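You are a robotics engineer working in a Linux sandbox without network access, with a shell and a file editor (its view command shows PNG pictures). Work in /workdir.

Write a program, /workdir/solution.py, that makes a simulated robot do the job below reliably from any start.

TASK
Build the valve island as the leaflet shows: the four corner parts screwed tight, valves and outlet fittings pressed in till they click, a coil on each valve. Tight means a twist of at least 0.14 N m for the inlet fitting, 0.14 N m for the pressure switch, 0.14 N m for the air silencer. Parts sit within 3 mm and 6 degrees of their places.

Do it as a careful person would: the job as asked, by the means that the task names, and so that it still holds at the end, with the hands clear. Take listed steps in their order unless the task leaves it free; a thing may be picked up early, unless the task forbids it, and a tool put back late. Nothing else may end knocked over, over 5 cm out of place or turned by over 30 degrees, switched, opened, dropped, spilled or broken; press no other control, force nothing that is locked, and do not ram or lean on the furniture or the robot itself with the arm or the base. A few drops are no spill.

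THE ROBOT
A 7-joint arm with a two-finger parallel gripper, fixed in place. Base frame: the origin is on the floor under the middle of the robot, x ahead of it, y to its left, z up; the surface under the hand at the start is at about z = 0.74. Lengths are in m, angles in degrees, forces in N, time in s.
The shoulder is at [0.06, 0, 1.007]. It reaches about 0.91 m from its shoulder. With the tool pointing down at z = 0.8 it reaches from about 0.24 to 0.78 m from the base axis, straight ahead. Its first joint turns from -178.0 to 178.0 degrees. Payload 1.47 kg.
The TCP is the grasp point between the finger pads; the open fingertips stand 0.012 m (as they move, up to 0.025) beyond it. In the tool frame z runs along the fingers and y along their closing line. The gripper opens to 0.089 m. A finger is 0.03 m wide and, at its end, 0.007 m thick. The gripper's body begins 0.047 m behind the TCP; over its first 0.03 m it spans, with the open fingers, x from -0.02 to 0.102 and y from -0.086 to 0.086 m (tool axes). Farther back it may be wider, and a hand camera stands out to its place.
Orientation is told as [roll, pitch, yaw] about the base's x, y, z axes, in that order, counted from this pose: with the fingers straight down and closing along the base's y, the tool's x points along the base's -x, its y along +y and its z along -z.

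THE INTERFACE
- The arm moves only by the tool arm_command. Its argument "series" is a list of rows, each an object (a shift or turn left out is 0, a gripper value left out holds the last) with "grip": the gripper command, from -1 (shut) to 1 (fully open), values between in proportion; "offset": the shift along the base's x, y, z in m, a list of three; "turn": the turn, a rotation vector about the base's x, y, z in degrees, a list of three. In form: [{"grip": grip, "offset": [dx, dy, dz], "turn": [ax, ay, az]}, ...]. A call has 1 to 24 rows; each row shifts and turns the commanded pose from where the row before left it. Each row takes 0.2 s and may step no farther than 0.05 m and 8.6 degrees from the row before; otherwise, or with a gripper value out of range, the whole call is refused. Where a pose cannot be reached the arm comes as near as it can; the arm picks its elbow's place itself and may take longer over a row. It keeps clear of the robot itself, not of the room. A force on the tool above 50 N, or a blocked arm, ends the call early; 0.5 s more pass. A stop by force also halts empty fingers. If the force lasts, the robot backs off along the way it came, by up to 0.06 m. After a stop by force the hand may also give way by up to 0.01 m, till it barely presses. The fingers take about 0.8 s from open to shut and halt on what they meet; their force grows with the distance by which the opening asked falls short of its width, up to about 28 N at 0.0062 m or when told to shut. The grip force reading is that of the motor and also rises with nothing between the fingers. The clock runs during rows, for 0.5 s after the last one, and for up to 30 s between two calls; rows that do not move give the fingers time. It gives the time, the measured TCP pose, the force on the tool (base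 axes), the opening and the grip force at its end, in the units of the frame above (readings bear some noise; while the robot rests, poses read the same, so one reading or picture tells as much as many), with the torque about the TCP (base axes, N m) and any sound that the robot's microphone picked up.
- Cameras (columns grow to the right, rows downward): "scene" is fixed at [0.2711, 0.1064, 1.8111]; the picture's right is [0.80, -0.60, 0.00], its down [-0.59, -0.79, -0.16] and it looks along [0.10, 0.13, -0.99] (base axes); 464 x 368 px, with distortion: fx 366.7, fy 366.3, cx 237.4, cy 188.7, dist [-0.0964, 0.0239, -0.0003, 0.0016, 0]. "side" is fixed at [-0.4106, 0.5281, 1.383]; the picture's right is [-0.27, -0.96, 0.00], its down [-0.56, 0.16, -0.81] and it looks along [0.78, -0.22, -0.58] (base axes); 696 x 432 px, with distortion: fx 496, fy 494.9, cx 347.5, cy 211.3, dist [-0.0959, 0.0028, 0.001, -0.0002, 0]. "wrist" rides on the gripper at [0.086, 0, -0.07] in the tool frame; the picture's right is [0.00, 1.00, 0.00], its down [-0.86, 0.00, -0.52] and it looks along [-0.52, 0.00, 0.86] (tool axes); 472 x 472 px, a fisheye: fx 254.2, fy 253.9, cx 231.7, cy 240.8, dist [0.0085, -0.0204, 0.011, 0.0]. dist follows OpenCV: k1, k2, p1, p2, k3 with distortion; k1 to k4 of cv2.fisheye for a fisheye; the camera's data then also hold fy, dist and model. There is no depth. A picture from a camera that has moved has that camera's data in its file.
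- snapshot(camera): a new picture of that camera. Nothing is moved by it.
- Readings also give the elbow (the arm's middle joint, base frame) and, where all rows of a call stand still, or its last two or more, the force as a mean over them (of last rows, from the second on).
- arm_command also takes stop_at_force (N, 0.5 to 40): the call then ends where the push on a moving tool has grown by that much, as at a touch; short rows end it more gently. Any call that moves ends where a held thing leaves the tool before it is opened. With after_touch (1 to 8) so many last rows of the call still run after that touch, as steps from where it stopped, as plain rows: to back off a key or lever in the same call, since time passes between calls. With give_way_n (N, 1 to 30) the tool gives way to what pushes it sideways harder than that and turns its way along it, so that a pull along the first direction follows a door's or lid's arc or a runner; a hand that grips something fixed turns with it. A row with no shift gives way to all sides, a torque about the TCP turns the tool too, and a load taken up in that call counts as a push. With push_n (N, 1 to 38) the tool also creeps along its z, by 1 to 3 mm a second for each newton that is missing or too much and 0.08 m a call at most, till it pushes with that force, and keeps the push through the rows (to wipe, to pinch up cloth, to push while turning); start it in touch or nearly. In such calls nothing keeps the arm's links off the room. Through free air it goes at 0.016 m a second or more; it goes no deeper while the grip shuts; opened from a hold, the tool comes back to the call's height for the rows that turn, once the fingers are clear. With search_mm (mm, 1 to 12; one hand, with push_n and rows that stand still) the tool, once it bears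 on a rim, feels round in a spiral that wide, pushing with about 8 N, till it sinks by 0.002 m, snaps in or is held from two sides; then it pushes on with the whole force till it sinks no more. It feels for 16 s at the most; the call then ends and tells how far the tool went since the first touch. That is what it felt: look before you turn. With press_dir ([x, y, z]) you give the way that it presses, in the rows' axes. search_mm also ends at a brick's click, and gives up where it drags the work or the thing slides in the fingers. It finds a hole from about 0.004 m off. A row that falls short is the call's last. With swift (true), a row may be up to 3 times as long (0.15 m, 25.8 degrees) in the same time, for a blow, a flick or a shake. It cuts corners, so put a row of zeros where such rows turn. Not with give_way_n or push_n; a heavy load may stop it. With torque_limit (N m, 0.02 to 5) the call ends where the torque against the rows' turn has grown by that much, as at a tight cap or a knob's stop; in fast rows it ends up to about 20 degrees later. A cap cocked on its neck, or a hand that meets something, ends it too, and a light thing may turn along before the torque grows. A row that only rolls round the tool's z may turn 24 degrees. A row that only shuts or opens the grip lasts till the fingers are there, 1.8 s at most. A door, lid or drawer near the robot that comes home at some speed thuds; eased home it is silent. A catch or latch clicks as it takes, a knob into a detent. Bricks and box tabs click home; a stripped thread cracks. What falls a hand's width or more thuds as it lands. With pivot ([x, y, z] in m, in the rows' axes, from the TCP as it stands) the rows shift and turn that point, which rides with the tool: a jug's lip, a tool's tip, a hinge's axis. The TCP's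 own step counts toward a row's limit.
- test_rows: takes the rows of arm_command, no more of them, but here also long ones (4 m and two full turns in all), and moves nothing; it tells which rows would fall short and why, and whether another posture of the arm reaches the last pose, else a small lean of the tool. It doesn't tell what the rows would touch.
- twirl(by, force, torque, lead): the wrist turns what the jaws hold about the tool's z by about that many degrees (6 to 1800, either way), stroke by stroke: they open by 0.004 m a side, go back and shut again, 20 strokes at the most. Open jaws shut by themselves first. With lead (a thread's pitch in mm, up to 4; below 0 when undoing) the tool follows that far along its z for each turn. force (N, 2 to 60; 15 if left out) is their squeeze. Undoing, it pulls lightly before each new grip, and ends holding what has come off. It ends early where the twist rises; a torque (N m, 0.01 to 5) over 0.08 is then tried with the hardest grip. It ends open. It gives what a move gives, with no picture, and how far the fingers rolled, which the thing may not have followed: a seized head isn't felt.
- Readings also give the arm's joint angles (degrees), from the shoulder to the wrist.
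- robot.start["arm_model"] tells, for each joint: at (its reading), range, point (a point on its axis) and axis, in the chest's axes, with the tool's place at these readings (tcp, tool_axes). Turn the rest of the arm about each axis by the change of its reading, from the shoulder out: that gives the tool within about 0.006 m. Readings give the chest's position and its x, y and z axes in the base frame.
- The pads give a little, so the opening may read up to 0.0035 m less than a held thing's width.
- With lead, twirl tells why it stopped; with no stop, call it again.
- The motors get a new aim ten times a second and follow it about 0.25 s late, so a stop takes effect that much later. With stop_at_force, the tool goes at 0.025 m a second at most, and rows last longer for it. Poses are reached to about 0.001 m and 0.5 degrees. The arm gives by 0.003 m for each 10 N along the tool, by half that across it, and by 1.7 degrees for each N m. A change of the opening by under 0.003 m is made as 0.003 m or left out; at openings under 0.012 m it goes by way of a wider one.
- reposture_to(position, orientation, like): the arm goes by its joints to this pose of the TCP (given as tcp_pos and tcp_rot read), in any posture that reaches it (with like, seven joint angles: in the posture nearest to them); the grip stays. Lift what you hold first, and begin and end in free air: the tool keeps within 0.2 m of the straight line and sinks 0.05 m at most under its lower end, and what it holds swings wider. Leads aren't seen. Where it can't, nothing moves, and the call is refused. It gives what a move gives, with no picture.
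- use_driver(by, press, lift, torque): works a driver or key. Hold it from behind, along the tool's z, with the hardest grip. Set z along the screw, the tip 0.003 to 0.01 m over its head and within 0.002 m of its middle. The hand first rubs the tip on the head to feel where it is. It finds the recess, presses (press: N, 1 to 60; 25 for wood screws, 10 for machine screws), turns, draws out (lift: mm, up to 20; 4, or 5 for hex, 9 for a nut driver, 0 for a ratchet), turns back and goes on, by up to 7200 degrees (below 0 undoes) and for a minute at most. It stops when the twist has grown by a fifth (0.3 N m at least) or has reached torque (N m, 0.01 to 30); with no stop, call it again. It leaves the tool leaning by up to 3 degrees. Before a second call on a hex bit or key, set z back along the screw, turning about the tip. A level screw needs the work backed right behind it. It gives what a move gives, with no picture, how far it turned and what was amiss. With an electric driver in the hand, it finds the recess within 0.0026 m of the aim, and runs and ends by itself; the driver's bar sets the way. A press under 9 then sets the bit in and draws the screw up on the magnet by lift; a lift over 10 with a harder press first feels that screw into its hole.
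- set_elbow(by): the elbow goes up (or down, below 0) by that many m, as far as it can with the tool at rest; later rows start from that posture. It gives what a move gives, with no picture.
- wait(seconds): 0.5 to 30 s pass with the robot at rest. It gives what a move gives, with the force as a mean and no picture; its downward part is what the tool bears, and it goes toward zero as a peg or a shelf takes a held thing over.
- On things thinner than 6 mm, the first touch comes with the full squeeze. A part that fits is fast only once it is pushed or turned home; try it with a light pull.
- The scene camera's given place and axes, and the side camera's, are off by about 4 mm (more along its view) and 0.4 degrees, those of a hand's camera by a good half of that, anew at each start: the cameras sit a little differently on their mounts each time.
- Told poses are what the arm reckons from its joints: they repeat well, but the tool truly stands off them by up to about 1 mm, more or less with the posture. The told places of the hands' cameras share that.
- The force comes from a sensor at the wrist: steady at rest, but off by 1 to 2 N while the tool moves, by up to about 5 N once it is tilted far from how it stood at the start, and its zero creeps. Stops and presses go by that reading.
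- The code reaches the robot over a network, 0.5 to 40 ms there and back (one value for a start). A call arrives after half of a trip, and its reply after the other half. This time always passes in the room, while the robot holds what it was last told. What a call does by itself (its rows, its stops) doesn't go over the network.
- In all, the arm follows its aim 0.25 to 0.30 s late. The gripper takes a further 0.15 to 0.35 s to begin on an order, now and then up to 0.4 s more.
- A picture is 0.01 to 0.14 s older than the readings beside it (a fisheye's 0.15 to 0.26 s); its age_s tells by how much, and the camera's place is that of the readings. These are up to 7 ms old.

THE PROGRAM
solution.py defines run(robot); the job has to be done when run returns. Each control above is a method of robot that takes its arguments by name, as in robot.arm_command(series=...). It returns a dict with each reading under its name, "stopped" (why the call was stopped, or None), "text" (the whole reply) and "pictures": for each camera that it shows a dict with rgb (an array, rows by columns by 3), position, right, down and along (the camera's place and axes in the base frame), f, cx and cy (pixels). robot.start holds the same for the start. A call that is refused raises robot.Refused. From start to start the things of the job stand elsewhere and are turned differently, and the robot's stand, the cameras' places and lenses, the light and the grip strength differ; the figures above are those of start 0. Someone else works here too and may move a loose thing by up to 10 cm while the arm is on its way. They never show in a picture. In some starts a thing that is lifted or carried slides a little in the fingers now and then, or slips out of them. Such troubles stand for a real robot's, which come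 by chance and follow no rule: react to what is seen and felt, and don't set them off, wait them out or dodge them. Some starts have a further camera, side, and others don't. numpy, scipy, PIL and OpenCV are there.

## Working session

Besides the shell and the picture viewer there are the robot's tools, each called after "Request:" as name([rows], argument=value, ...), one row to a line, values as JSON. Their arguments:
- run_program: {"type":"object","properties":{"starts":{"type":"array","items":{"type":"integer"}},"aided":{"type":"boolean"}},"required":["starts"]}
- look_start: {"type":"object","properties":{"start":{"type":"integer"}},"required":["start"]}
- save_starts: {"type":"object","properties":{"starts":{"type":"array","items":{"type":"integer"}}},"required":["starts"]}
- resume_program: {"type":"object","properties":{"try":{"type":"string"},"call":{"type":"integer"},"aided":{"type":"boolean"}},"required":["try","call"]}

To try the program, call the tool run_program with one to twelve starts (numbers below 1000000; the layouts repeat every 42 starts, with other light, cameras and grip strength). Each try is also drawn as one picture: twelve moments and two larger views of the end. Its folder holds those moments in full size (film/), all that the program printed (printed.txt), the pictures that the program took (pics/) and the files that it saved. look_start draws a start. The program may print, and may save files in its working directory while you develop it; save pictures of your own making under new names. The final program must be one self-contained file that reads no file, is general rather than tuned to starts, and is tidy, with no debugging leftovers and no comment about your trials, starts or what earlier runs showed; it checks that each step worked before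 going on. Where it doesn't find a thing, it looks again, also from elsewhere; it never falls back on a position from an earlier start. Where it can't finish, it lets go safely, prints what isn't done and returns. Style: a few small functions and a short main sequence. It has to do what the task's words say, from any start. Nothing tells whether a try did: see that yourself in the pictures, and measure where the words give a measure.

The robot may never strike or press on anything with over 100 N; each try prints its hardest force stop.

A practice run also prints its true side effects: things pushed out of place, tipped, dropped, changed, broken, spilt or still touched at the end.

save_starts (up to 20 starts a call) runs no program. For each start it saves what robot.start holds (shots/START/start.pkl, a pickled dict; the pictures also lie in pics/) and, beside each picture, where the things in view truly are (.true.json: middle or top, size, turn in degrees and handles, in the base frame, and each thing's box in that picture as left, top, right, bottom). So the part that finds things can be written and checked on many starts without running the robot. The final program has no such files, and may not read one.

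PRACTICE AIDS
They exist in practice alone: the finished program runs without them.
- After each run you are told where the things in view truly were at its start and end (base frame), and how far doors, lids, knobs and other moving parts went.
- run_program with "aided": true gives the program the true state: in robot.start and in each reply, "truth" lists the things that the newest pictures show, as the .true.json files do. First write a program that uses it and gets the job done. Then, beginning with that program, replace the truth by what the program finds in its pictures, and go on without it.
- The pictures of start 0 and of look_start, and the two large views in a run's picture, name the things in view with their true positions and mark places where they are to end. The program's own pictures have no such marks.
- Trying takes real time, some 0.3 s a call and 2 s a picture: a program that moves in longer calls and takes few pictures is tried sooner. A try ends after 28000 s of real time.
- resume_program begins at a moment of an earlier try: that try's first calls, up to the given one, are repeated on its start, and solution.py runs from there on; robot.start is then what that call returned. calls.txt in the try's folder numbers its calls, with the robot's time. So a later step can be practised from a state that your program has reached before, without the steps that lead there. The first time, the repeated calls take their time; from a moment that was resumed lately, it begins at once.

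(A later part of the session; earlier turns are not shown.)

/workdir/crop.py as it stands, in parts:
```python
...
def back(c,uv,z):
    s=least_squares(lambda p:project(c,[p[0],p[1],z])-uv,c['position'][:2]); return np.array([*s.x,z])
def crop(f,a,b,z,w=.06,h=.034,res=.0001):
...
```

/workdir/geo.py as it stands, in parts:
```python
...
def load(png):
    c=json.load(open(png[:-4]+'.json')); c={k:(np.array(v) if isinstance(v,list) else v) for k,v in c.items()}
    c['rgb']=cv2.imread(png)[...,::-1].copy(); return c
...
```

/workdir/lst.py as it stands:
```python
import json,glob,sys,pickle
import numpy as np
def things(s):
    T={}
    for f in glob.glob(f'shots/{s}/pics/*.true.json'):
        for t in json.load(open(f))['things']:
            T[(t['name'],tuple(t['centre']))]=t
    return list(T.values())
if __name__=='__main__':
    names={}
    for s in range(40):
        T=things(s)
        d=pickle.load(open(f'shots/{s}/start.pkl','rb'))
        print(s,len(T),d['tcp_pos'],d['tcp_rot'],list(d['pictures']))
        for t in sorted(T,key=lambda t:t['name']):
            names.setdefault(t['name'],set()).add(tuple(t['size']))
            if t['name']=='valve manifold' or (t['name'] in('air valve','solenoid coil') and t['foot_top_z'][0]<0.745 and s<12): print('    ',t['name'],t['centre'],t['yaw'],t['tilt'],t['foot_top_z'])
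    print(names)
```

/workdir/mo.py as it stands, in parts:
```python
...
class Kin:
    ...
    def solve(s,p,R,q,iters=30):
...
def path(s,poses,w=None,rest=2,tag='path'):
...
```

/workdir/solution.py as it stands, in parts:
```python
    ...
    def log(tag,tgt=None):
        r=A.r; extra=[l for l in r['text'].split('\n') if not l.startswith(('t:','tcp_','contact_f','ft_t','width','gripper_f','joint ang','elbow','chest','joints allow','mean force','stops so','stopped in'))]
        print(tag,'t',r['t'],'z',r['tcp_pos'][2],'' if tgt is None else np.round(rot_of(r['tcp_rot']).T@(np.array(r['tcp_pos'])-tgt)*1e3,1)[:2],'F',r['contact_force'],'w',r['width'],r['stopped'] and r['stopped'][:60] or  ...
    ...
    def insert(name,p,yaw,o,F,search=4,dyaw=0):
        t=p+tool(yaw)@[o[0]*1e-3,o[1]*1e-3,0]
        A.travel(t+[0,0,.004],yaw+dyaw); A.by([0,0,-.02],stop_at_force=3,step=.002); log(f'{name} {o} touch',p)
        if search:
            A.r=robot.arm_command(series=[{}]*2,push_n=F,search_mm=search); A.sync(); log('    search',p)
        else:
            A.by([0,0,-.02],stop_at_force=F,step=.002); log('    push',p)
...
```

View /workdir/v/a.png

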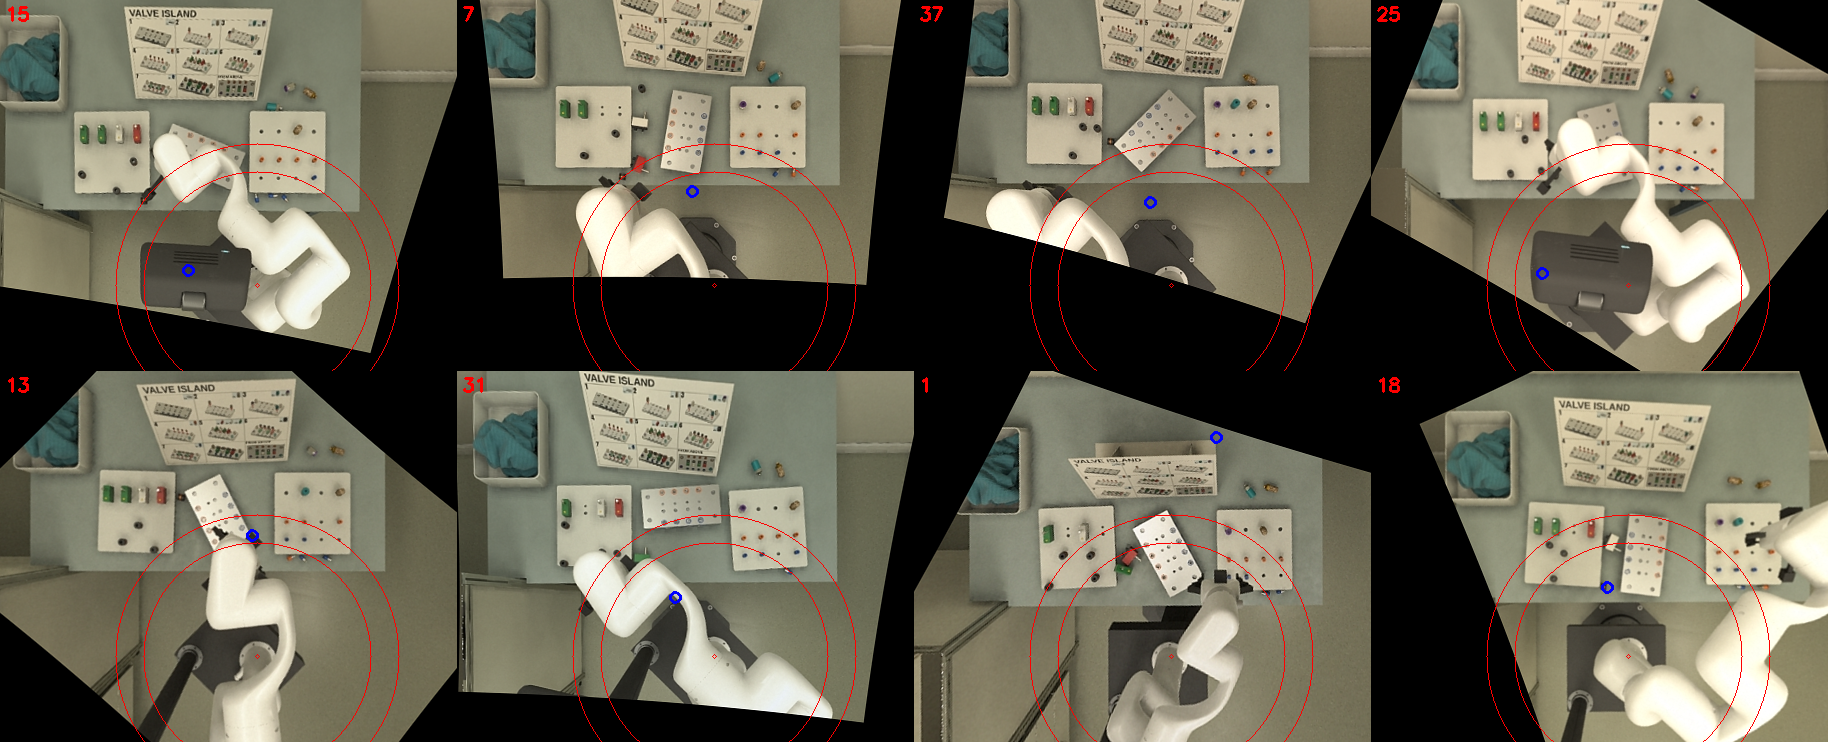

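```bash
mkdir -p /workdir/src; cd /workdir; cat > src/a_geo.py <<'E'
"""Builds the valve island from wrist-camera pictures. Lengths are in mm, angles in degrees."""
import cv2
import numpy as np
from scipy.ndimage import map_coordinates
from scipy.optimize import least_squares
from scipy.spatial.transform import Rotation

# ---------------------------------------------------------------- geometry

X, Y, Z = np.eye(3)
FINGERS_DOWN = np.diag([-1.0, 1.0, -1.0])


def unit(v):
    return v / (np.linalg.norm(v, axis=-1, keepdims=True) + 1e-12)


def turn(vector):
    """Rotation matrices from rotation vectors in degrees."""
    vector = np.asarray(vector, float)
    flat = Rotation.from_rotvec(vector.reshape(-1, 3), degrees=True).as_matrix()
    return flat.reshape(vector.shape + (3,))


def about(axis, angle):
    return turn(np.multiply.outer(angle, axis))


def swing(a, b):
    """The shortest rotation that takes direction a to direction b."""
    axis = np.cross(a, b) + 1e-9 * np.cross(a, [0.6, 0.8, 0])
    angle = np.degrees(np.arccos(np.clip(np.sum(a * b, -1, keepdims=True), -1, 1)))
    return turn(axis / (np.linalg.norm(axis, axis=-1, keepdims=True) + 1e-30) * angle)


def pose(p=(0, 0, 0), R=np.eye(3)):
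    p = np.asarray(p, float)
    T = np.zeros(np.broadcast_shapes(p.shape[:-1], R.shape[:-2]) + (4, 4))
    T[..., :3, :3], T[..., :3, 3], T[..., 3, 3] = R, p, 1
    return T


def apply(T, points):
    return points @ np.swapaxes(T[..., :3, :3], -1, -2) + T[..., None, :3, 3]


def spot(T, point):
    return T[..., :3, :3] @ np.asarray(point, float) + T[..., :3, 3]


def grid(*axes):
    return np.stack(np.meshgrid(*axes, indexing="ij"), -1).reshape(-1, len(axes)).astype(float)


def spread(half, step):
    """Evenly spaced values that fill the range from -half to half."""
    n = max(1, round(2 * half / step))
    return ((np.arange(n) + 0.5) / n * 2 - 1) * half


def directions(n):
    z, angle = spread(1, 2 / n), np.arange(n) * 2.39996
    return np.c_[np.sqrt(1 - z * z) * np.cos(angle), np.sqrt(1 - z * z) * np.sin(angle), z]


# ---------------------------------------------------------------- shapes

# Colours as fractions of a tray's white.
COLOURS = {
    "table": (0.58, 0.64, 0.66), "white": (1.0, 1.0, 1.0), "plate": (1.0, 1.0, 1.06), "steel": (0.7, 0.68, 0.66),
    "black": (0.2, 0.2, 0.2), "orange": (0.95, 0.42, 0.17), "blue": (0.16, 0.3, 0.68), "green": (0.2, 0.48, 0.22),
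    "red": (0.72, 0.2, 0.2), "teal": (0.2, 0.56, 0.6), "purple": (0.45, 0.22, 0.64), "yellow": (1.0, 0.8, 0.25),
    "brass": (0.62, 0.44, 0.14), "bronze": (0.66, 0.5, 0.36), "copper": (0.72, 0.38, 0.15), "hand": (0.1, 0.1, 0.1),
}
NAMES = list(COLOURS)
PALETTE = np.array(list(COLOURS.values()))


class Shape:
    """Rods and blocks along z. A piece is (colour, z0, z1, radius or half sides[, x, y])."""

    def __init__(self, *pieces, step=2.0):
        pieces = [(*piece, 0, 0)[:6] for piece in pieces]
        self.step = step
        self.colour = np.array([NAMES.index(p[0]) for p in pieces])
        self.round = np.array([np.isscalar(p[3]) for p in pieces])
        self.centre = np.array([(x, y, (z0 + z1) / 2) for _, z0, z1, _, x, y in pieces], float)
        self.half = np.array([(*np.broadcast_to(size, 2), (z1 - z0) / 2) for _, z0, z1, size, _, _ in pieces], float)

    def rim(self, k):
        """Points and tangents round the cross-section of a piece."""
        a, b, _ = self.half[k]
        if self.round[k]:
            angle = spread(np.pi, min(0.4, self.step / a))
            return a * np.c_[np.cos(angle), np.sin(angle), 0 * angle], np.c_[-np.sin(angle), np.cos(angle), 0 * angle]
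        along_x, along_y = grid(spread(a, self.step), [-b, b], [0]), grid([-a, a], spread(b, self.step), [0])
        return np.vstack([along_x, along_y]), np.repeat([X, Y], [len(along_x), len(along_y)], 0)

    def edges(self, eye):
        """Points, tangents and piece numbers of all lines that may show as edges from the eye."""
        found = []
        for k, (centre, (a, b, c)) in enumerate(zip(self.centre, self.half)):
            points, tangents = self.rim(k)
            found += [(centre + points + z * Z, tangents, k) for z in ([c] if c < 0.5 else [-c, c])]
            if c >= 1:
                ray = eye - centre
                angle = np.arctan2(ray[1], ray[0]) + np.arccos(min(1, a / (np.hypot(*ray[:2]) + 1e-9))) * np.array([-1, 1])
                corners = a * np.c_[np.cos(angle), np.sin(angle), [0, 0]] if self.round[k] else grid([-a, a], [-b, b], [0])
                points = (corners[:, None] + np.outer(spread(c, self.step), Z)).reshape(-1, 3)
                found.append((centre + points, 0 * points + Z, k))
        return (np.vstack([f[0] for f in found]), np.vstack([f[1] for f in found]),
                np.concatenate([np.full(len(f[0]), f[2]) for f in found]))


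class Thing:
    def __init__(self, kind, T, shape=None):
        self.kind, self.T, self.shape = kind, T, shape or SHAPES[kind]


def cast(things, eye, rays):
    """Follows rays to the first piece they meet: gives distance (in ray lengths), piece number and colour."""
    R = np.concatenate([np.repeat(t.T[None, :3, :3], len(t.shape.half), 0) for t in things])
    centre = np.concatenate([apply(t.T, t.shape.centre) for t in things]) - eye
    half, rod, colour = (np.concatenate([getattr(t.shape, name) for t in things]) for name in ("half", "round", "colour"))
    middle = unit(rays.mean(0))
    cone = np.arccos(np.clip(unit(rays) @ middle, -1, 1)).max()
    size = np.linalg.norm(half, axis=1) / np.linalg.norm(centre, axis=1)
    near = np.flatnonzero((np.arccos(unit(centre) @ middle) < cone + np.arcsin(np.minimum(size, 1))) | (size > 1))
    near = np.union1d(near, [0])
    o, d, half = -(centre[near, None] @ R[near]), rays @ R[near] + 1e-9, half[near, None]
    enter, leave = -o / d - np.abs(half / d), -o / d + np.abs(half / d)
    a, b = d[..., 0] ** 2 + d[..., 1] ** 2, o[..., 0] * d[..., 0] + o[..., 1] * d[..., 1]
    square = b * b - a * (o[..., 0] ** 2 + o[..., 1] ** 2 - half[..., 0] ** 2)
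    root = np.sign(square) * np.sqrt(np.abs(square))
    enter = np.maximum(enter[..., 2], np.where(rod[near, None], (-b - root) / a, enter[..., :2].max(-1)))
    leave = np.minimum(leave[..., 2], np.where(rod[near, None], (-b + root) / a, leave[..., :2].min(-1)))
    depth = np.where((enter < leave) & (enter > 0), enter, np.inf)
    first, depth = near[depth.argmin(0)], depth.min(0)
    return depth, np.where(depth < np.inf, first, -1), np.where(depth < np.inf, colour[first], 0)


def fitting(colour):
    return Shape(("steel", 0, 9, 5), ("steel", 9, 14, 7), (colour, 14, 29.3, 7))


def valve(colour):
    return Shape(("black", 0, 9, 3.5, 0, 12), ("black", 0, 9, 5, 0, -12), ("black", 9, 15.5, (11, 27)),
                 (colour, 15.5, 42.5, (11, 27)), ("steel", 42.5, 69, 4, 0, 12), ("yellow", 42.5, 43.4, 3, 0, -15), step=2.5)


STATIONS = (-63, -21, 21, 63)
RINGS = [(colour, x, y) for colour, y in (("orange", 52), ("blue", -52)) for x in STATIONS]
SHAPES = {
    "silencer": Shape(("brass", 0, 10, 5), ("brass", 10, 19, 12), ("bronze", 19, 51, 10.7)),
    "inlet": Shape(("steel", 0, 10, 5), ("steel", 10, 22, 12), ("steel", 22, 36, 9), ("purple", 36, 40, 10.4)),
    "switch": Shape(("steel", 0, 10, 5), ("steel", 10, 21, 12), ("teal", 21, 53, 12)),
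    "orange fitting": fitting("orange"), "blue fitting": fitting("blue"),
    "green valve": valve("green"), "white valve": valve("white"), "red valve": valve("red"),
    "coil": Shape(("black", 0, 8.7, 11), ("copper", 8.7, 13.3, 11), ("black", 13.3, 22, 11)),
    "manifold": Shape(("plate", -27, 0, (135, 68)), *[(colour, 0, 0.02, 9.6, x, y) for colour, x, y in RINGS],
                      *[("plate", 0, 0.04, 7.8, x, y) for _, x, y in RINGS], step=8),
    "tray": Shape(("white", -16, 0, (130, 140)), step=10),
    "leaflet": Shape(("white", -3, 0, (210, 148.5), 0, 148.5), step=10),
}
TABLE = 740.0
RESTING = {"manifold": pose([0, 0, TABLE + 27]), "tray": pose([0, 0, TABLE + 16]),
           "leaflet": pose([0, 0, TABLE + 4], about(X, 60))}


def fingertip(width):
    """How far the fingertips stand beyond the TCP."""
    return np.sqrt(55.0 ** 2 - (width / 2 - 8.9) ** 2) - 30


def hand(width):
    """The gripper and its camera, in tool axes."""
    tip, inner = fingertip(width), width / 2
    finger = [(tip - 40, tip, 16, 0, 7), (tip - 40, tip - 11, 9, 7, 13), (tip - 47, tip - 34, 16, 0, 22),
              (tip - 57, tip - 47, 18, -4, 38), (-70, tip - 57, 18, -inner, min(53, 88 - inner))]
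    pieces = [("hand", z0, z1, (half, (y1 - y0) / 2), 0, side * (inner + (y0 + y1) / 2))
              for z0, z1, half, y0, y1 in finger for side in (-1, 1)]
    return Shape(*pieces, ("hand", -100, -47, (28, 52), 5, 0), ("hand", -150, -100, (37, 52)), ("hand", -250, -150, 42),
                 ("hand", -117, -76, (16, 22), -43, 0), ("hand", -125, -75, (22, 10), 52, 0),
                 ("hand", -88, -48, (18, 17), 86, 0), step=4)

E
cat > src/b_view.py <<'E'

# ---------------------------------------------------------------- pictures


def tool_pose(reading):
    R = Rotation.from_euler("xyz", reading["tcp_rot"], degrees=True).as_matrix() @ FINGERS_DOWN
    return pose(np.array(reading["tcp_pos"]) * 1000, R)


class Camera:
    """The wrist camera: its lens, its place on the tool and its white balance."""

    def __init__(self, start):
        data = start["pictures"]["wrist"]
        told = pose(np.array(data["position"]) * 1000, np.array([data["right"], data["down"], data["along"]]).T)
        self.mount = np.linalg.inv(tool_pose(start)) @ told
        self.focal, self.centre = np.array([data["f"], data["fy"]]), np.array([data["cx"], data["cy"]])
        self.bend, self.white = np.r_[data["dist"][::-1], 1], np.ones(3)


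class View:
    """One wrist picture with the tool pose at which it was taken."""

    def __init__(self, camera, reading, rgb):
        self.camera, self.tool, self.raw = camera, tool_pose(reading), rgb
        fingers = hand(reading["width"] * 1000)
        fingers.half[-2:] = 0
        self.hand = Thing("hand", self.tool, fingers)
        self.rgb = cv2.GaussianBlur(rgb.astype(np.float32), (0, 0), 0.6) / 180

    @property
    def eye(self):
        return (self.tool @ self.camera.mount)[:3, 3]

    def project(self, points):
        T = self.tool @ self.camera.mount
        q = (points - T[:3, 3]) @ T[:3, :3]
        r = np.hypot(q[..., 0], q[..., 1]) + 1e-9
        angle = np.minimum(np.arctan2(r, q[..., 2]), 1.3)
        scale = angle * np.polyval(self.camera.bend, angle * angle) / r
        return q[..., :2] * scale[..., None] * self.camera.focal + self.camera.centre

    def rays(self, pixels):
        xy = (pixels - self.camera.centre) / self.camera.focal
        r = np.linalg.norm(xy, axis=-1, keepdims=True)
        angle = r / np.polyval(self.camera.bend, r * r)
        return np.concatenate([unit(xy) * np.sin(angle), np.cos(angle)], -1) @ (self.tool @ self.camera.mount)[:3, :3].T

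    def shows(self, pixels):
        """Whether pixels lie in the lens's circle and above the gripper's body."""
        u, v = pixels[..., 0], pixels[..., 1]
        return (u > 3) & (u < 468) & (v > 3) & (v < 385) & (np.linalg.norm(pixels - self.camera.centre, axis=-1) < 265)

    def sample(self, pixels):
        return np.stack([map_coordinates(self.rgb[..., c], [pixels[..., 1], pixels[..., 0]], order=1, mode="nearest")
                         for c in range(3)], -1)


def match_edges(thing, view, others, reach, pieces=None):
    """Looks for the thing's edges within reach pixels of where they should show.

    Gives the model points, the pixels found, the edge normals and the weights of the matches."""
    eye = view.eye
    local, tangent, piece = thing.shape.edges(spot(np.linalg.inv(thing.T), eye))
    rays = apply(thing.T, local) - eye
    distance = np.linalg.norm(rays, axis=1)
    aside = unit(np.cross(tangent @ thing.T[:3, :3].T, rays)) * distance[:, None] / 450
    depth, hit, colour = (a.reshape(2, -1) for a in cast([thing, view.hand, *others], eye, np.vstack([rays + aside, rays - aside])))
    pixel = view.project(eye + rays)
    change = PALETTE[colour[0]] - PALETTE[colour[1]]
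    tinted = np.isin(colour, [NAMES.index(n) for n in ("table", "white", "plate", "steel")], invert=True).any(0)
    usable = ((hit == piece).any(0) & ((depth.min(0) - 1) * distance > -5) & view.shows(pixel)
              & (np.linalg.norm(change, axis=1) > 0.2) & (colour != NAMES.index("hand")).all(0)
              & (tinted | (colour != NAMES.index("steel")).all(0)))
    if pieces is not None:
        usable &= np.isin(piece, pieces)
    local, pixel, change = local[usable], pixel[usable], change[usable]
    normal = unit(view.project(eye + (rays + aside)[usable]) - pixel)
    steps = np.arange(-np.ceil(reach) - 1, np.ceil(reach) + 1.1, 0.5)
    profile = np.einsum("nsc,nc->ns", view.sample(pixel[:, None] + steps[:, None] * normal[:, None]), unit(change))
    slope, steps = profile[:, 2:] - profile[:, :-2], steps[1:-1]
    left, middle, right = slope[:, :-2], slope[:, 1:-1], slope[:, 2:]
    peaks = np.where((middle >= left) & (middle >= right), np.maximum(middle, 0), 0)
    best = np.arange(len(peaks)), (peaks * np.exp(-(steps[1:-1] / reach) ** 2)).argmax(1)
    shift = steps[1:-1][best[1]] + np.clip((right - left)[best] / (4 * (2 * middle - left - right)[best] + 1e-9), -0.25, 0.25)
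    weight = np.clip(peaks[best] / np.linalg.norm(change, axis=1) / 0.12, 0, 1) ** 2
    return local, pixel + shift[:, None] * normal, normal, weight


def misfit(T, views, matches):
    """Distances in pixels between the model's edges and the matched ones."""
    return np.concatenate([np.sum((view.project(apply(T, local)) - pixel) * normal, 1)
                           for view, (local, pixel, normal, _) in zip(views, matches)])


def nudged(T, step, centre=(0, 0, 0), axes=np.eye(3)):
    """A pose shifted by step[:3] and turned by step[3:] about one of its points."""
    R = turn(step[..., 3:] @ axes.T) @ T[..., :3, :3]
    return pose(spot(T, centre) + step[..., :3] @ axes.T - R @ np.asarray(centre, float), R)


def fit(thing, views, others, freedom, reaches=(4, 2, 1.5), pieces=None, axes=np.eye(3), camera=None):
    """Moves the thing onto its edges in the views, within the given six spreads; a camera is calibrated along with it.

    Gives the share of the expected edges that were found."""
    start, centre, mount = thing.T, thing.shape.centre.mean(0), camera and camera.mount
    freedom = np.r_[freedom, [2, 2, 2, 0.3, 0.3, 0.3] if camera else []]
    free = np.flatnonzero(freedom)
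    values = np.zeros(len(free))

    def errors(values):
        step = np.zeros(12)
        step[free] = values * freedom[free]
        thing.T = nudged(start, step[:6], centre, axes)
        if camera:
            camera.mount = nudged(mount, step[6:])
        return misfit(thing.T, views, matches)

    for reach in reaches:
        matches = [match_edges(thing, view, others, reach, pieces) for view in views]
        weight = np.concatenate([m[3] for m in matches])
        if len(weight) < 8:
            return 0.0
        for _ in range(4):
            error = errors(values)
            slopes = np.stack([(errors(values + 1e-3 * e) - error) / 1e-3 for e in np.eye(len(free))], 1)
            pull = slopes.T * weight / (1 + (error / (0.3 * reach)) ** 2) ** 2
            values = values - np.linalg.solve(pull @ slopes + np.eye(len(free)), pull @ error + values)
        error = errors(values)
    return float(np.mean(weight * np.exp(-error ** 2)))


def climb(score, poses, spreads, centre=(0, 0, 0), keep=8, rounds=6, tries=30):
    """Improves the best of many poses by ever smaller random steps. Gives poses and scores, best first."""
    values = np.concatenate([score(poses[i:i + 4000]) for i in range(0, len(poses), 4000)])
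    best = np.argsort(-values)[:keep]
    poses, random = poses[best], np.random.default_rng(0)
    for k in range(rounds):
        steps = random.normal(size=(tries, 6)) * spreads * 0.7 ** k
        steps[0] = 0
        trials = nudged(poses[:, None], steps, centre)
        values = score(trials.reshape(-1, 4, 4)).reshape(len(poses), tries)
        poses = trials[np.arange(len(poses)), values.argmax(1)]
    order = np.argsort(-values.max(1))
    return poses[order], values.max(1)[order]


# ---------------------------------------------------------------- finding the manifold, the trays and the leaflet


def outline_score(kind, views, band=7):
    """Scores poses by how much brighter the picture is just inside the thing's top edge than just outside it."""
    shape = SHAPES[kind]
    (a, b, c), centre = shape.half[0], shape.centre[0]
    side = np.repeat([X, Y, -X, -Y], 6, 0)
    rim = centre + c * Z + (side + np.cross(Z, side) * np.tile(spread(1, 1 / 3), 4)[:, None]) * [a, b, 0]
    points = np.vstack([rim - band * side, rim + (band + c) * side])
    pictures = []
    for view in views:
        light = np.log(cv2.GaussianBlur(view.rgb.mean(2), (0, 0), 1.5) + 0.05)
        pixels = grid(np.arange(0, 472, 4), np.arange(0, 472, 4))[:, ::-1]
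        clear = view.shows(pixels) & (cast([view.hand], view.eye, view.rays(pixels))[1] < 0)
        clear = cv2.erode(clear.reshape(118, 118).astype(np.uint8), np.ones((3, 3))).repeat(4, 0).repeat(4, 1)
        pictures.append(np.where(clear, light, np.nan))

    def score(poses):
        total, seen = 0, 0
        for view, light in zip(views, pictures):
            u, v = np.moveaxis(view.project(apply(poses, points)).round().astype(int).clip(0, 471), -1, 0)
            contrast = (light[v, u][:, :24] - light[v, u][:, 24:]).clip(-0.25, 0.25) * 4
            total, seen = total + np.nan_to_num(contrast), seen + np.isfinite(contrast)
        return (total / (seen + 0.2)).mean(1)
    return score


def flat_poses(kind, frame, xs, ys, yaws):
    x, y, yaw = grid(xs, ys, yaws).T
    return frame @ pose(np.c_[x, y, 0 * x], about(Z, yaw)) @ RESTING[kind]


SLIDING = (20, 20, 0, 0, 0, 10)
RING_PIECES = range(1, 17)


def find_manifold(views, frame, others=()):
    """The manifold somewhere round the frame's origin: a bright slab whose orange and blue rings fit."""
    span = np.arange(-180, 181, 12)
    poses, _ = climb(outline_score("manifold", views), flat_poses("manifold", frame, span, span, np.arange(0, 180, 6)),
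                     (6, 6, 0, 0, 0, 3), keep=12)
    tried = []
    for T in poses:
        if all(np.linalg.norm(T[:3, 3] - thing.T[:3, 3]) > 15 for _, thing in tried):
            for half_turn in (0, 180):
                thing = Thing("manifold", T @ pose(R=about(Z, half_turn)))
                fit(thing, views, others, SLIDING, (6, 3), [0])
                tried.append((fit(thing, views, others, SLIDING, (3, 2, 1.5), RING_PIECES), thing))
    return max(tried, key=lambda pair: pair[0])


def find_slab(kind, views, frame, xs, ys, yaws, others):
    poses, scores = climb(outline_score(kind, views), flat_poses(kind, frame, xs, ys, yaws), (6, 6, 0, 0, 0, 2))
    thing = Thing(kind, poses[0])
    return scores[0], fit(thing, views, others, SLIDING, (6, 3, 2)), thing

E
cat > build.sh <<'E'
#!/bin/sh
cd /workdir; cat src/[a-z]_*.py > main.py
E
chmod +x build.sh; ./build.sh
cat > dev.py <<'E'
import sys; sys.path.insert(0,'/workdir')
import json,pickle,glob,time,os
from main import *
import main
def old_view(png,cam):
    c=json.load(open(png[:-4]+'.json')); rgb=cv2.imread(png)[...,::-1].copy()
    return View(cam,{'tcp_pos':c['tcp'],'tcp_rot':c['rpy'],'width':c['width']},rgb)
def start_of(s): return pickle.load(open(f'/workdir/shots/{s}/start.pkl','rb'))
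def yaw_of(T): return np.degrees(np.arctan2(T[1,0],T[0,0]))
def overlay(view,things,k=2,others=(),col=(0,255,255),all_edges=False):
    i=cv2.resize(view.raw[...,::-1],None,fx=k,fy=k,interpolation=cv2.INTER_CUBIC).copy()
    for t in things:
        local,tan,piece=t.shape.edges(spot(np.linalg.inv(t.T),view.eye)); W=apply(t.T,local); rays=W-view.eye
        d,h,c=cast([t],view.eye,rays); ok=(d-1)*np.linalg.norm(rays,axis=1)>-1.5
        for u,v in view.project(W[ok]):
            u,v=int(round((u+.5)*k-.5)),int(round((v+.5)*k-.5))
            if 0<=u<i.shape[1]-1 and 0<=v<i.shape[0]-1: i[v:v+1+(k>1),u:u+1+(k>1)]=col
    return i
def sheet(ims,cols,out='/workdir/v/a.png'):
    h=max(i.shape[0] for i in ims); w=max(i.shape[1] for i in ims); rows=(len(ims)+cols-1)//cols
    M=np.zeros((h*rows,w*cols,3),np.uint8)
    for k,i in enumerate(ims): M[k//cols*h:k//cols*h+i.shape[0],k%cols*w:k%cols*w+i.shape[1]]=i
    cv2.imwrite(out,M)
E
cat > t1.py <<'E'
from dev import *
from lst import things
ims=[]
for s in (1,3,5,7):
    cam=Camera(start_of(s)); V=[old_view(f'runs/009_start{s}/my/o{k}.png',cam) for k in range(5)]
    m=[t for t in things(s) if t['name']=='valve manifold'][0]; c=np.array(m['centre'])*1e3
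    t0=time.time(); q,M=find_manifold(V[1:4],pose([c[0]+50,c[1]-33,0])); print(s,round(q,2),M.T[:3,3].round(1),round(yaw_of(M.T),1),m['centre'],m['yaw'],round(time.time()-t0,1))
    az=np.degrees(np.arctan2(M.T[1,3],M.T[0,3]-60)); F=pose([*M.T[:2,3],0],about(Z,az-90)); T=[M]
    r=lambda a,b:np.arange(a,b+1,14)
    for kind,xs,ys,yaws in (('leaflet',r(-200,200),r(40,300),np.arange(-40,41,4)),('tray',r(-420,-180),r(-200,200),np.arange(-40,41,4)),('tray',r(180,420),r(-200,200),np.arange(-40,41,4))):
        t0=time.time(); sc,q,t=find_slab(kind,V[:4],F,xs,ys,yaws,T); T.append(t); print('  ',kind,round(sc,2),round(q,2),t.T[:3,3].round(1),round(yaw_of(t.T),1),round(time.time()-t0,1))
    ims+=[overlay(v,T,1,col=(0,0,255)) for v in V[:4]]
sheet(ims,4)
E
python3 t1.py
```

```text
1 0.54 [436.9   1.6 767. ] 28.4 [0.436, 0.002, 0.753] 29.0 2.3
   leaflet 0.53 0.87 [629.6  43.9 744. ] -88.6 0.8
   tray 0.76 0.54 [457.1 317.4 756. ] -87.7 0.7
   tray 0.88 0.65 [ 445.5 -296.   756. ] -89.5 0.9
3 0.35 [431.9  55.6 767. ] -14.9 [0.43, 0.057, 0.753] -15.0 2.2
   leaflet 0.56 0.81 [626.5 154.4 744. ] -86.1 0.9
   tray 0.85 0.46 [447.  367.4 756. ] -90.0 0.8
   tray 0.88 0.55 [ 447.1 -231.9  756. ] -89.9 0.7
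5 0.23 [415.7 374.2 767. ] -46.2 [0.41, 0.375, 0.753] -46.0 1.7
   leaflet 0.56 0.71 [494.  482.2 744. ] -44.7 0.8
   tray 0.84 0.65 [161.6 545.4 756. ] -45.1 0.8
   tray 0.89 0.77 [585.8 114.7 756. ] -44.3 0.7
7 0.55 [373.9 445.7 767. ] 35.8 [0.372, 0.444, 0.753] 36.0 2.1
   leaflet 0.36 0.88 [523.2 603.4 744. ] -49.7 0.8
   tray 0.85 0.64 [161.4 686.7 756. ] -45.1 0.8
   tray 0.88 0.79 [586.9 260.7 756. ] -45.0 0.8
```

View /workdir/v/a.png

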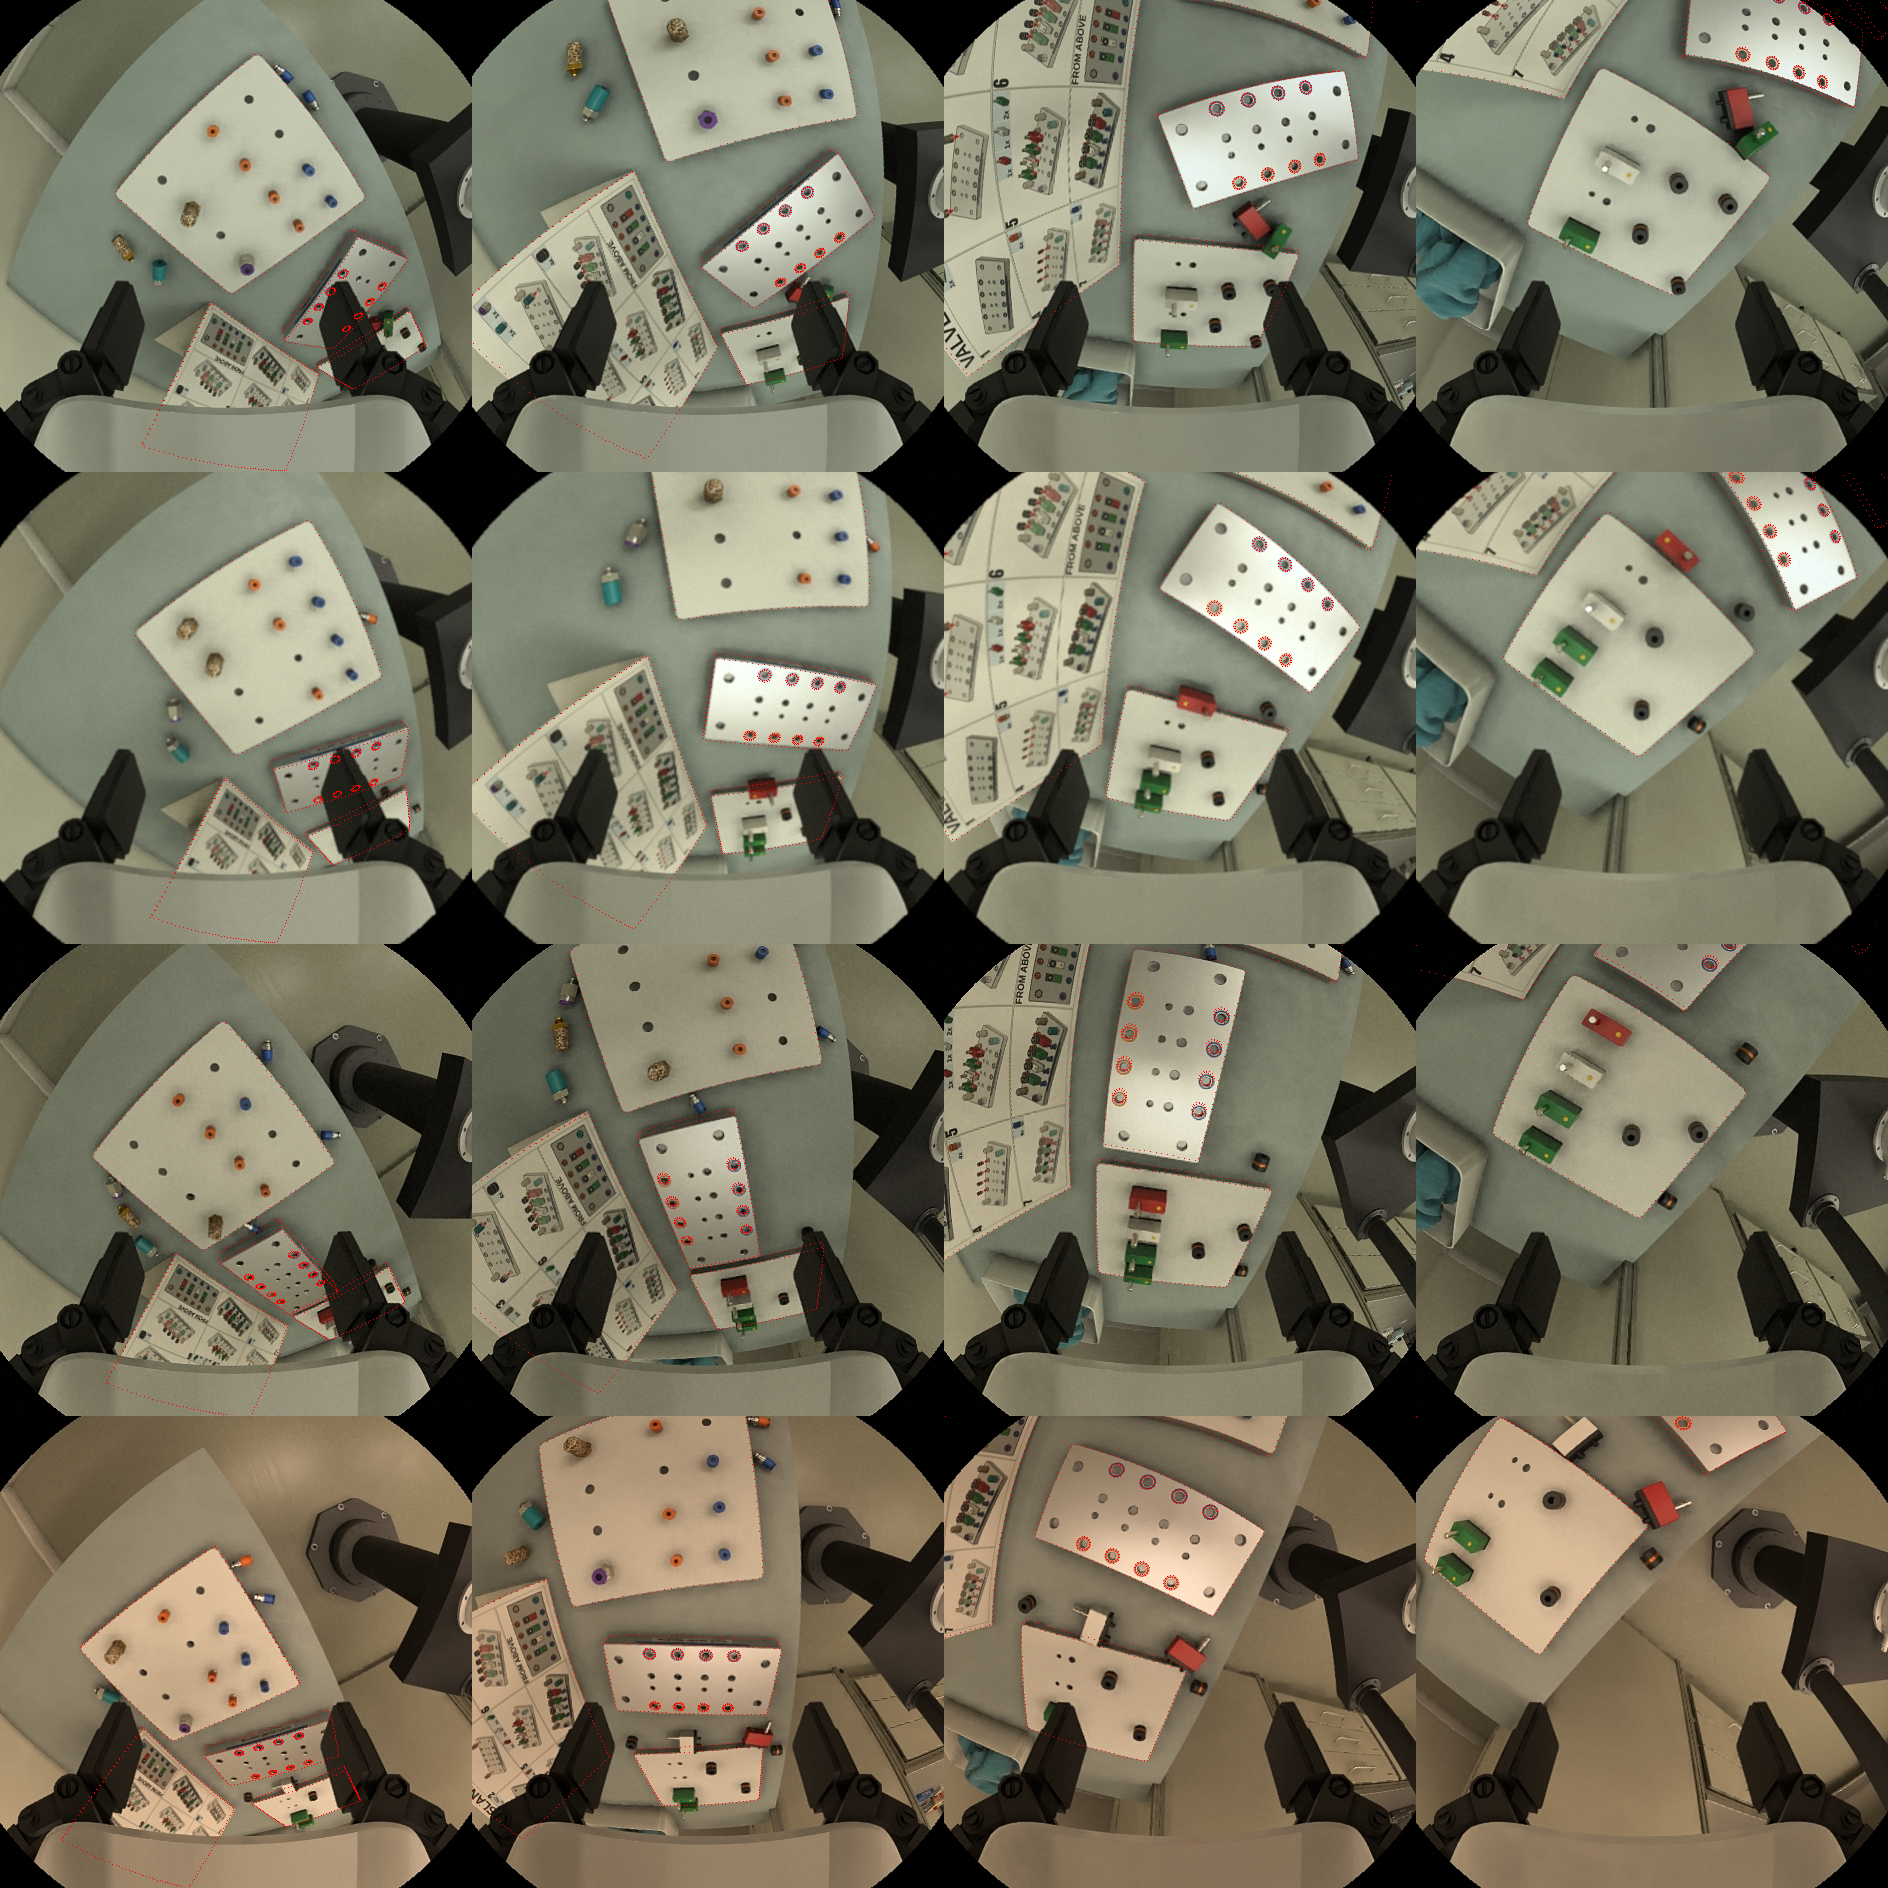

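```bash
cd /workdir; cat > t2.py <<'E'
from dev import *
M=np.array([Camera(start_of(s)).mount for s in range(40)])
print(M[:,:3,3].mean(0).round(2),M[:,:3,3].std(0).round(2),np.abs(M[:,:3,3]-M[:,:3,3].mean(0)).max(0).round(2)); r=Rotation.from_matrix(M[:,:3,:3]); d=(r*r.mean().inv()).as_rotvec(degrees=True); print(r.mean().as_matrix().round(4),d.std(0).round(3))
for s in (1,3,5,7):
    print(s,'start',M[s,:3,3].round(1),d[s].round(2))
    for f in sorted(glob.glob(f'runs/009_start{s}/my/*.json'))[::3]:
        c=json.load(open(f)); T=tool_pose({'tcp_pos':c['tcp'],'tcp_rot':c['rpy']}); told=pose(np.array(c['position'])*1e3,np.array([c['right'],c['down'],c['along']]).T)
        print('   world off',(told[:3,3]-spot(T,[85.7,0,-70.3])).round(1),'rot',(Rotation.from_matrix((np.linalg.inv(T)@told)[:3,:3])*r.mean().inv()).as_rotvec(degrees=True).round(2))
for n in ('blue0','valve0','coil0','coil2','sil','inlet','end'): print(np.round(json.load(open(f'runs/011_start0/my/{n}.json'))['q']))
print(start_of(0)['arm_model'])
E
python3 t2.py
```

```text
[ 85.7   -0.1  -70.13] [0.97 0.82 0.32] [2.72 1.57 1.68]
[[-1.000e-04 -8.559e-01 -5.172e-01]
 [ 1.000e+00 -1.000e-04  0.000e+00]
 [-1.000e-04 -5.172e-01  8.559e-01]] [0.055 0.05  0.05 ]
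1 start [ 84.8  -0.9 -70. ] [-0.06  0.04 -0.03]
   world off [ 0.7 -0.7 -0.2] rot [ 0.01 -0.06 -0.03]
   world off [ 0.8 -0.8  0.1] rot [ 0.09  0.1  -0.02]
   world off [ 0.8 -0.7  0.2] rot [-0.1  -0.01 -0.04]
   world off [ 0.7 -0.7  0.4] rot [-0.05 -0.06  0.01]
3 start [ 84.6  -1.  -70.1] [-0.04  0.06 -0.04]
   world off [ 0.8 -0.9  0. ] rot [ 0.03 -0.03 -0.02]
   world off [ 0.8 -1.1  0.1] rot [0.09 0.   0.05]
   world off [ 0.6 -0.9 -0.1] rot [-0.   -0.05  0.02]
5 start [ 85.8  -0.8 -69.9] [ 0.06 -0.04  0.02]
   world off [-0.2 -1.  -0.1] rot [-0.08 -0.04  0.01]
   world off [ 0.3 -0.9  0.1] rot [ 0.09 -0.02  0.01]
   world off [-0.2 -1.   0.1] rot [ 0.02  0.09 -0.04]
   world off [-0.  -1.1 -0.2] rot [-0.02  0.01 -0.05]
7 start [ 84.4  -1.1 -70. ] [-0.06  0.01 -0.01]
   world off [ 0.7 -1.3 -0.2] rot [ 0.11  0.1  -0.02]
   world off [ 0.9 -1.5  0. ] rot [-0.1   0.08  0.01]
   world off [ 0.8 -1.5 -0.1] rot [ 0.08 -0.06  0.07]
   world off [ 0.9 -1.2  0.2] rot [0.11 0.03 0.03]
[ 59.  22.  -9. 108.   4.  50. 106.]
[ 47.  -2.   3. 138.   0.  45. 107.]
[ 40.  -3.   8. 138.   1.  46.  15.]
[ 30.  15.  16. 109.  -5.  57.  16.]
[ -6. -22.  52. 148.  23.  48. 123.]
[ 60.  29. -14.  97.   8.  54. 137.]
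[ 59.   4. -10. 120.   1.  55. 107.]
{'at': [72.94, -6.61, 1.45, 104.69, 0.18, 81.92, -105.64], 'range': [[-175.0, 175.0], [-116.0, 118.0], [-175.0, 175.0], [-3.0, 181.0], [-175.0, 175.0], [-95.0, 178.0], [-175.0, 175.0]], 'point': [[0.06, 0.0, 0.0], [0.06, 0.0, 0.0], [0.0501, -0.0323, 0.2911], [0.0641, 0.018, 0.2971], [0.1583, 0.3551, 0.3257], [0.1583, 0.3551, 0.3257], [0.1788, 0.4282, 0.2287]], 'axis': [[0.0, 0.0, 1.0], [-0.956, 0.2933, 0.0], [-0.0338, -0.1101, 0.9933], [-0.9631, 0.2693, -0.0029], [0.267, 0.9534, -0.1405], [-0.963, 0.2697, 0.0002], [-0.0002, 0.0, -1.0]], 'slides': [False, False, False, False, False, False, False], 'tcp': [0.1787, 0.4283, 0.0789], 'tool_axes': [[-1.0, 0.0, 0.0002], [0.0, 1.0, 0.0], [-0.0002, 0.0, -1.0]]}
```

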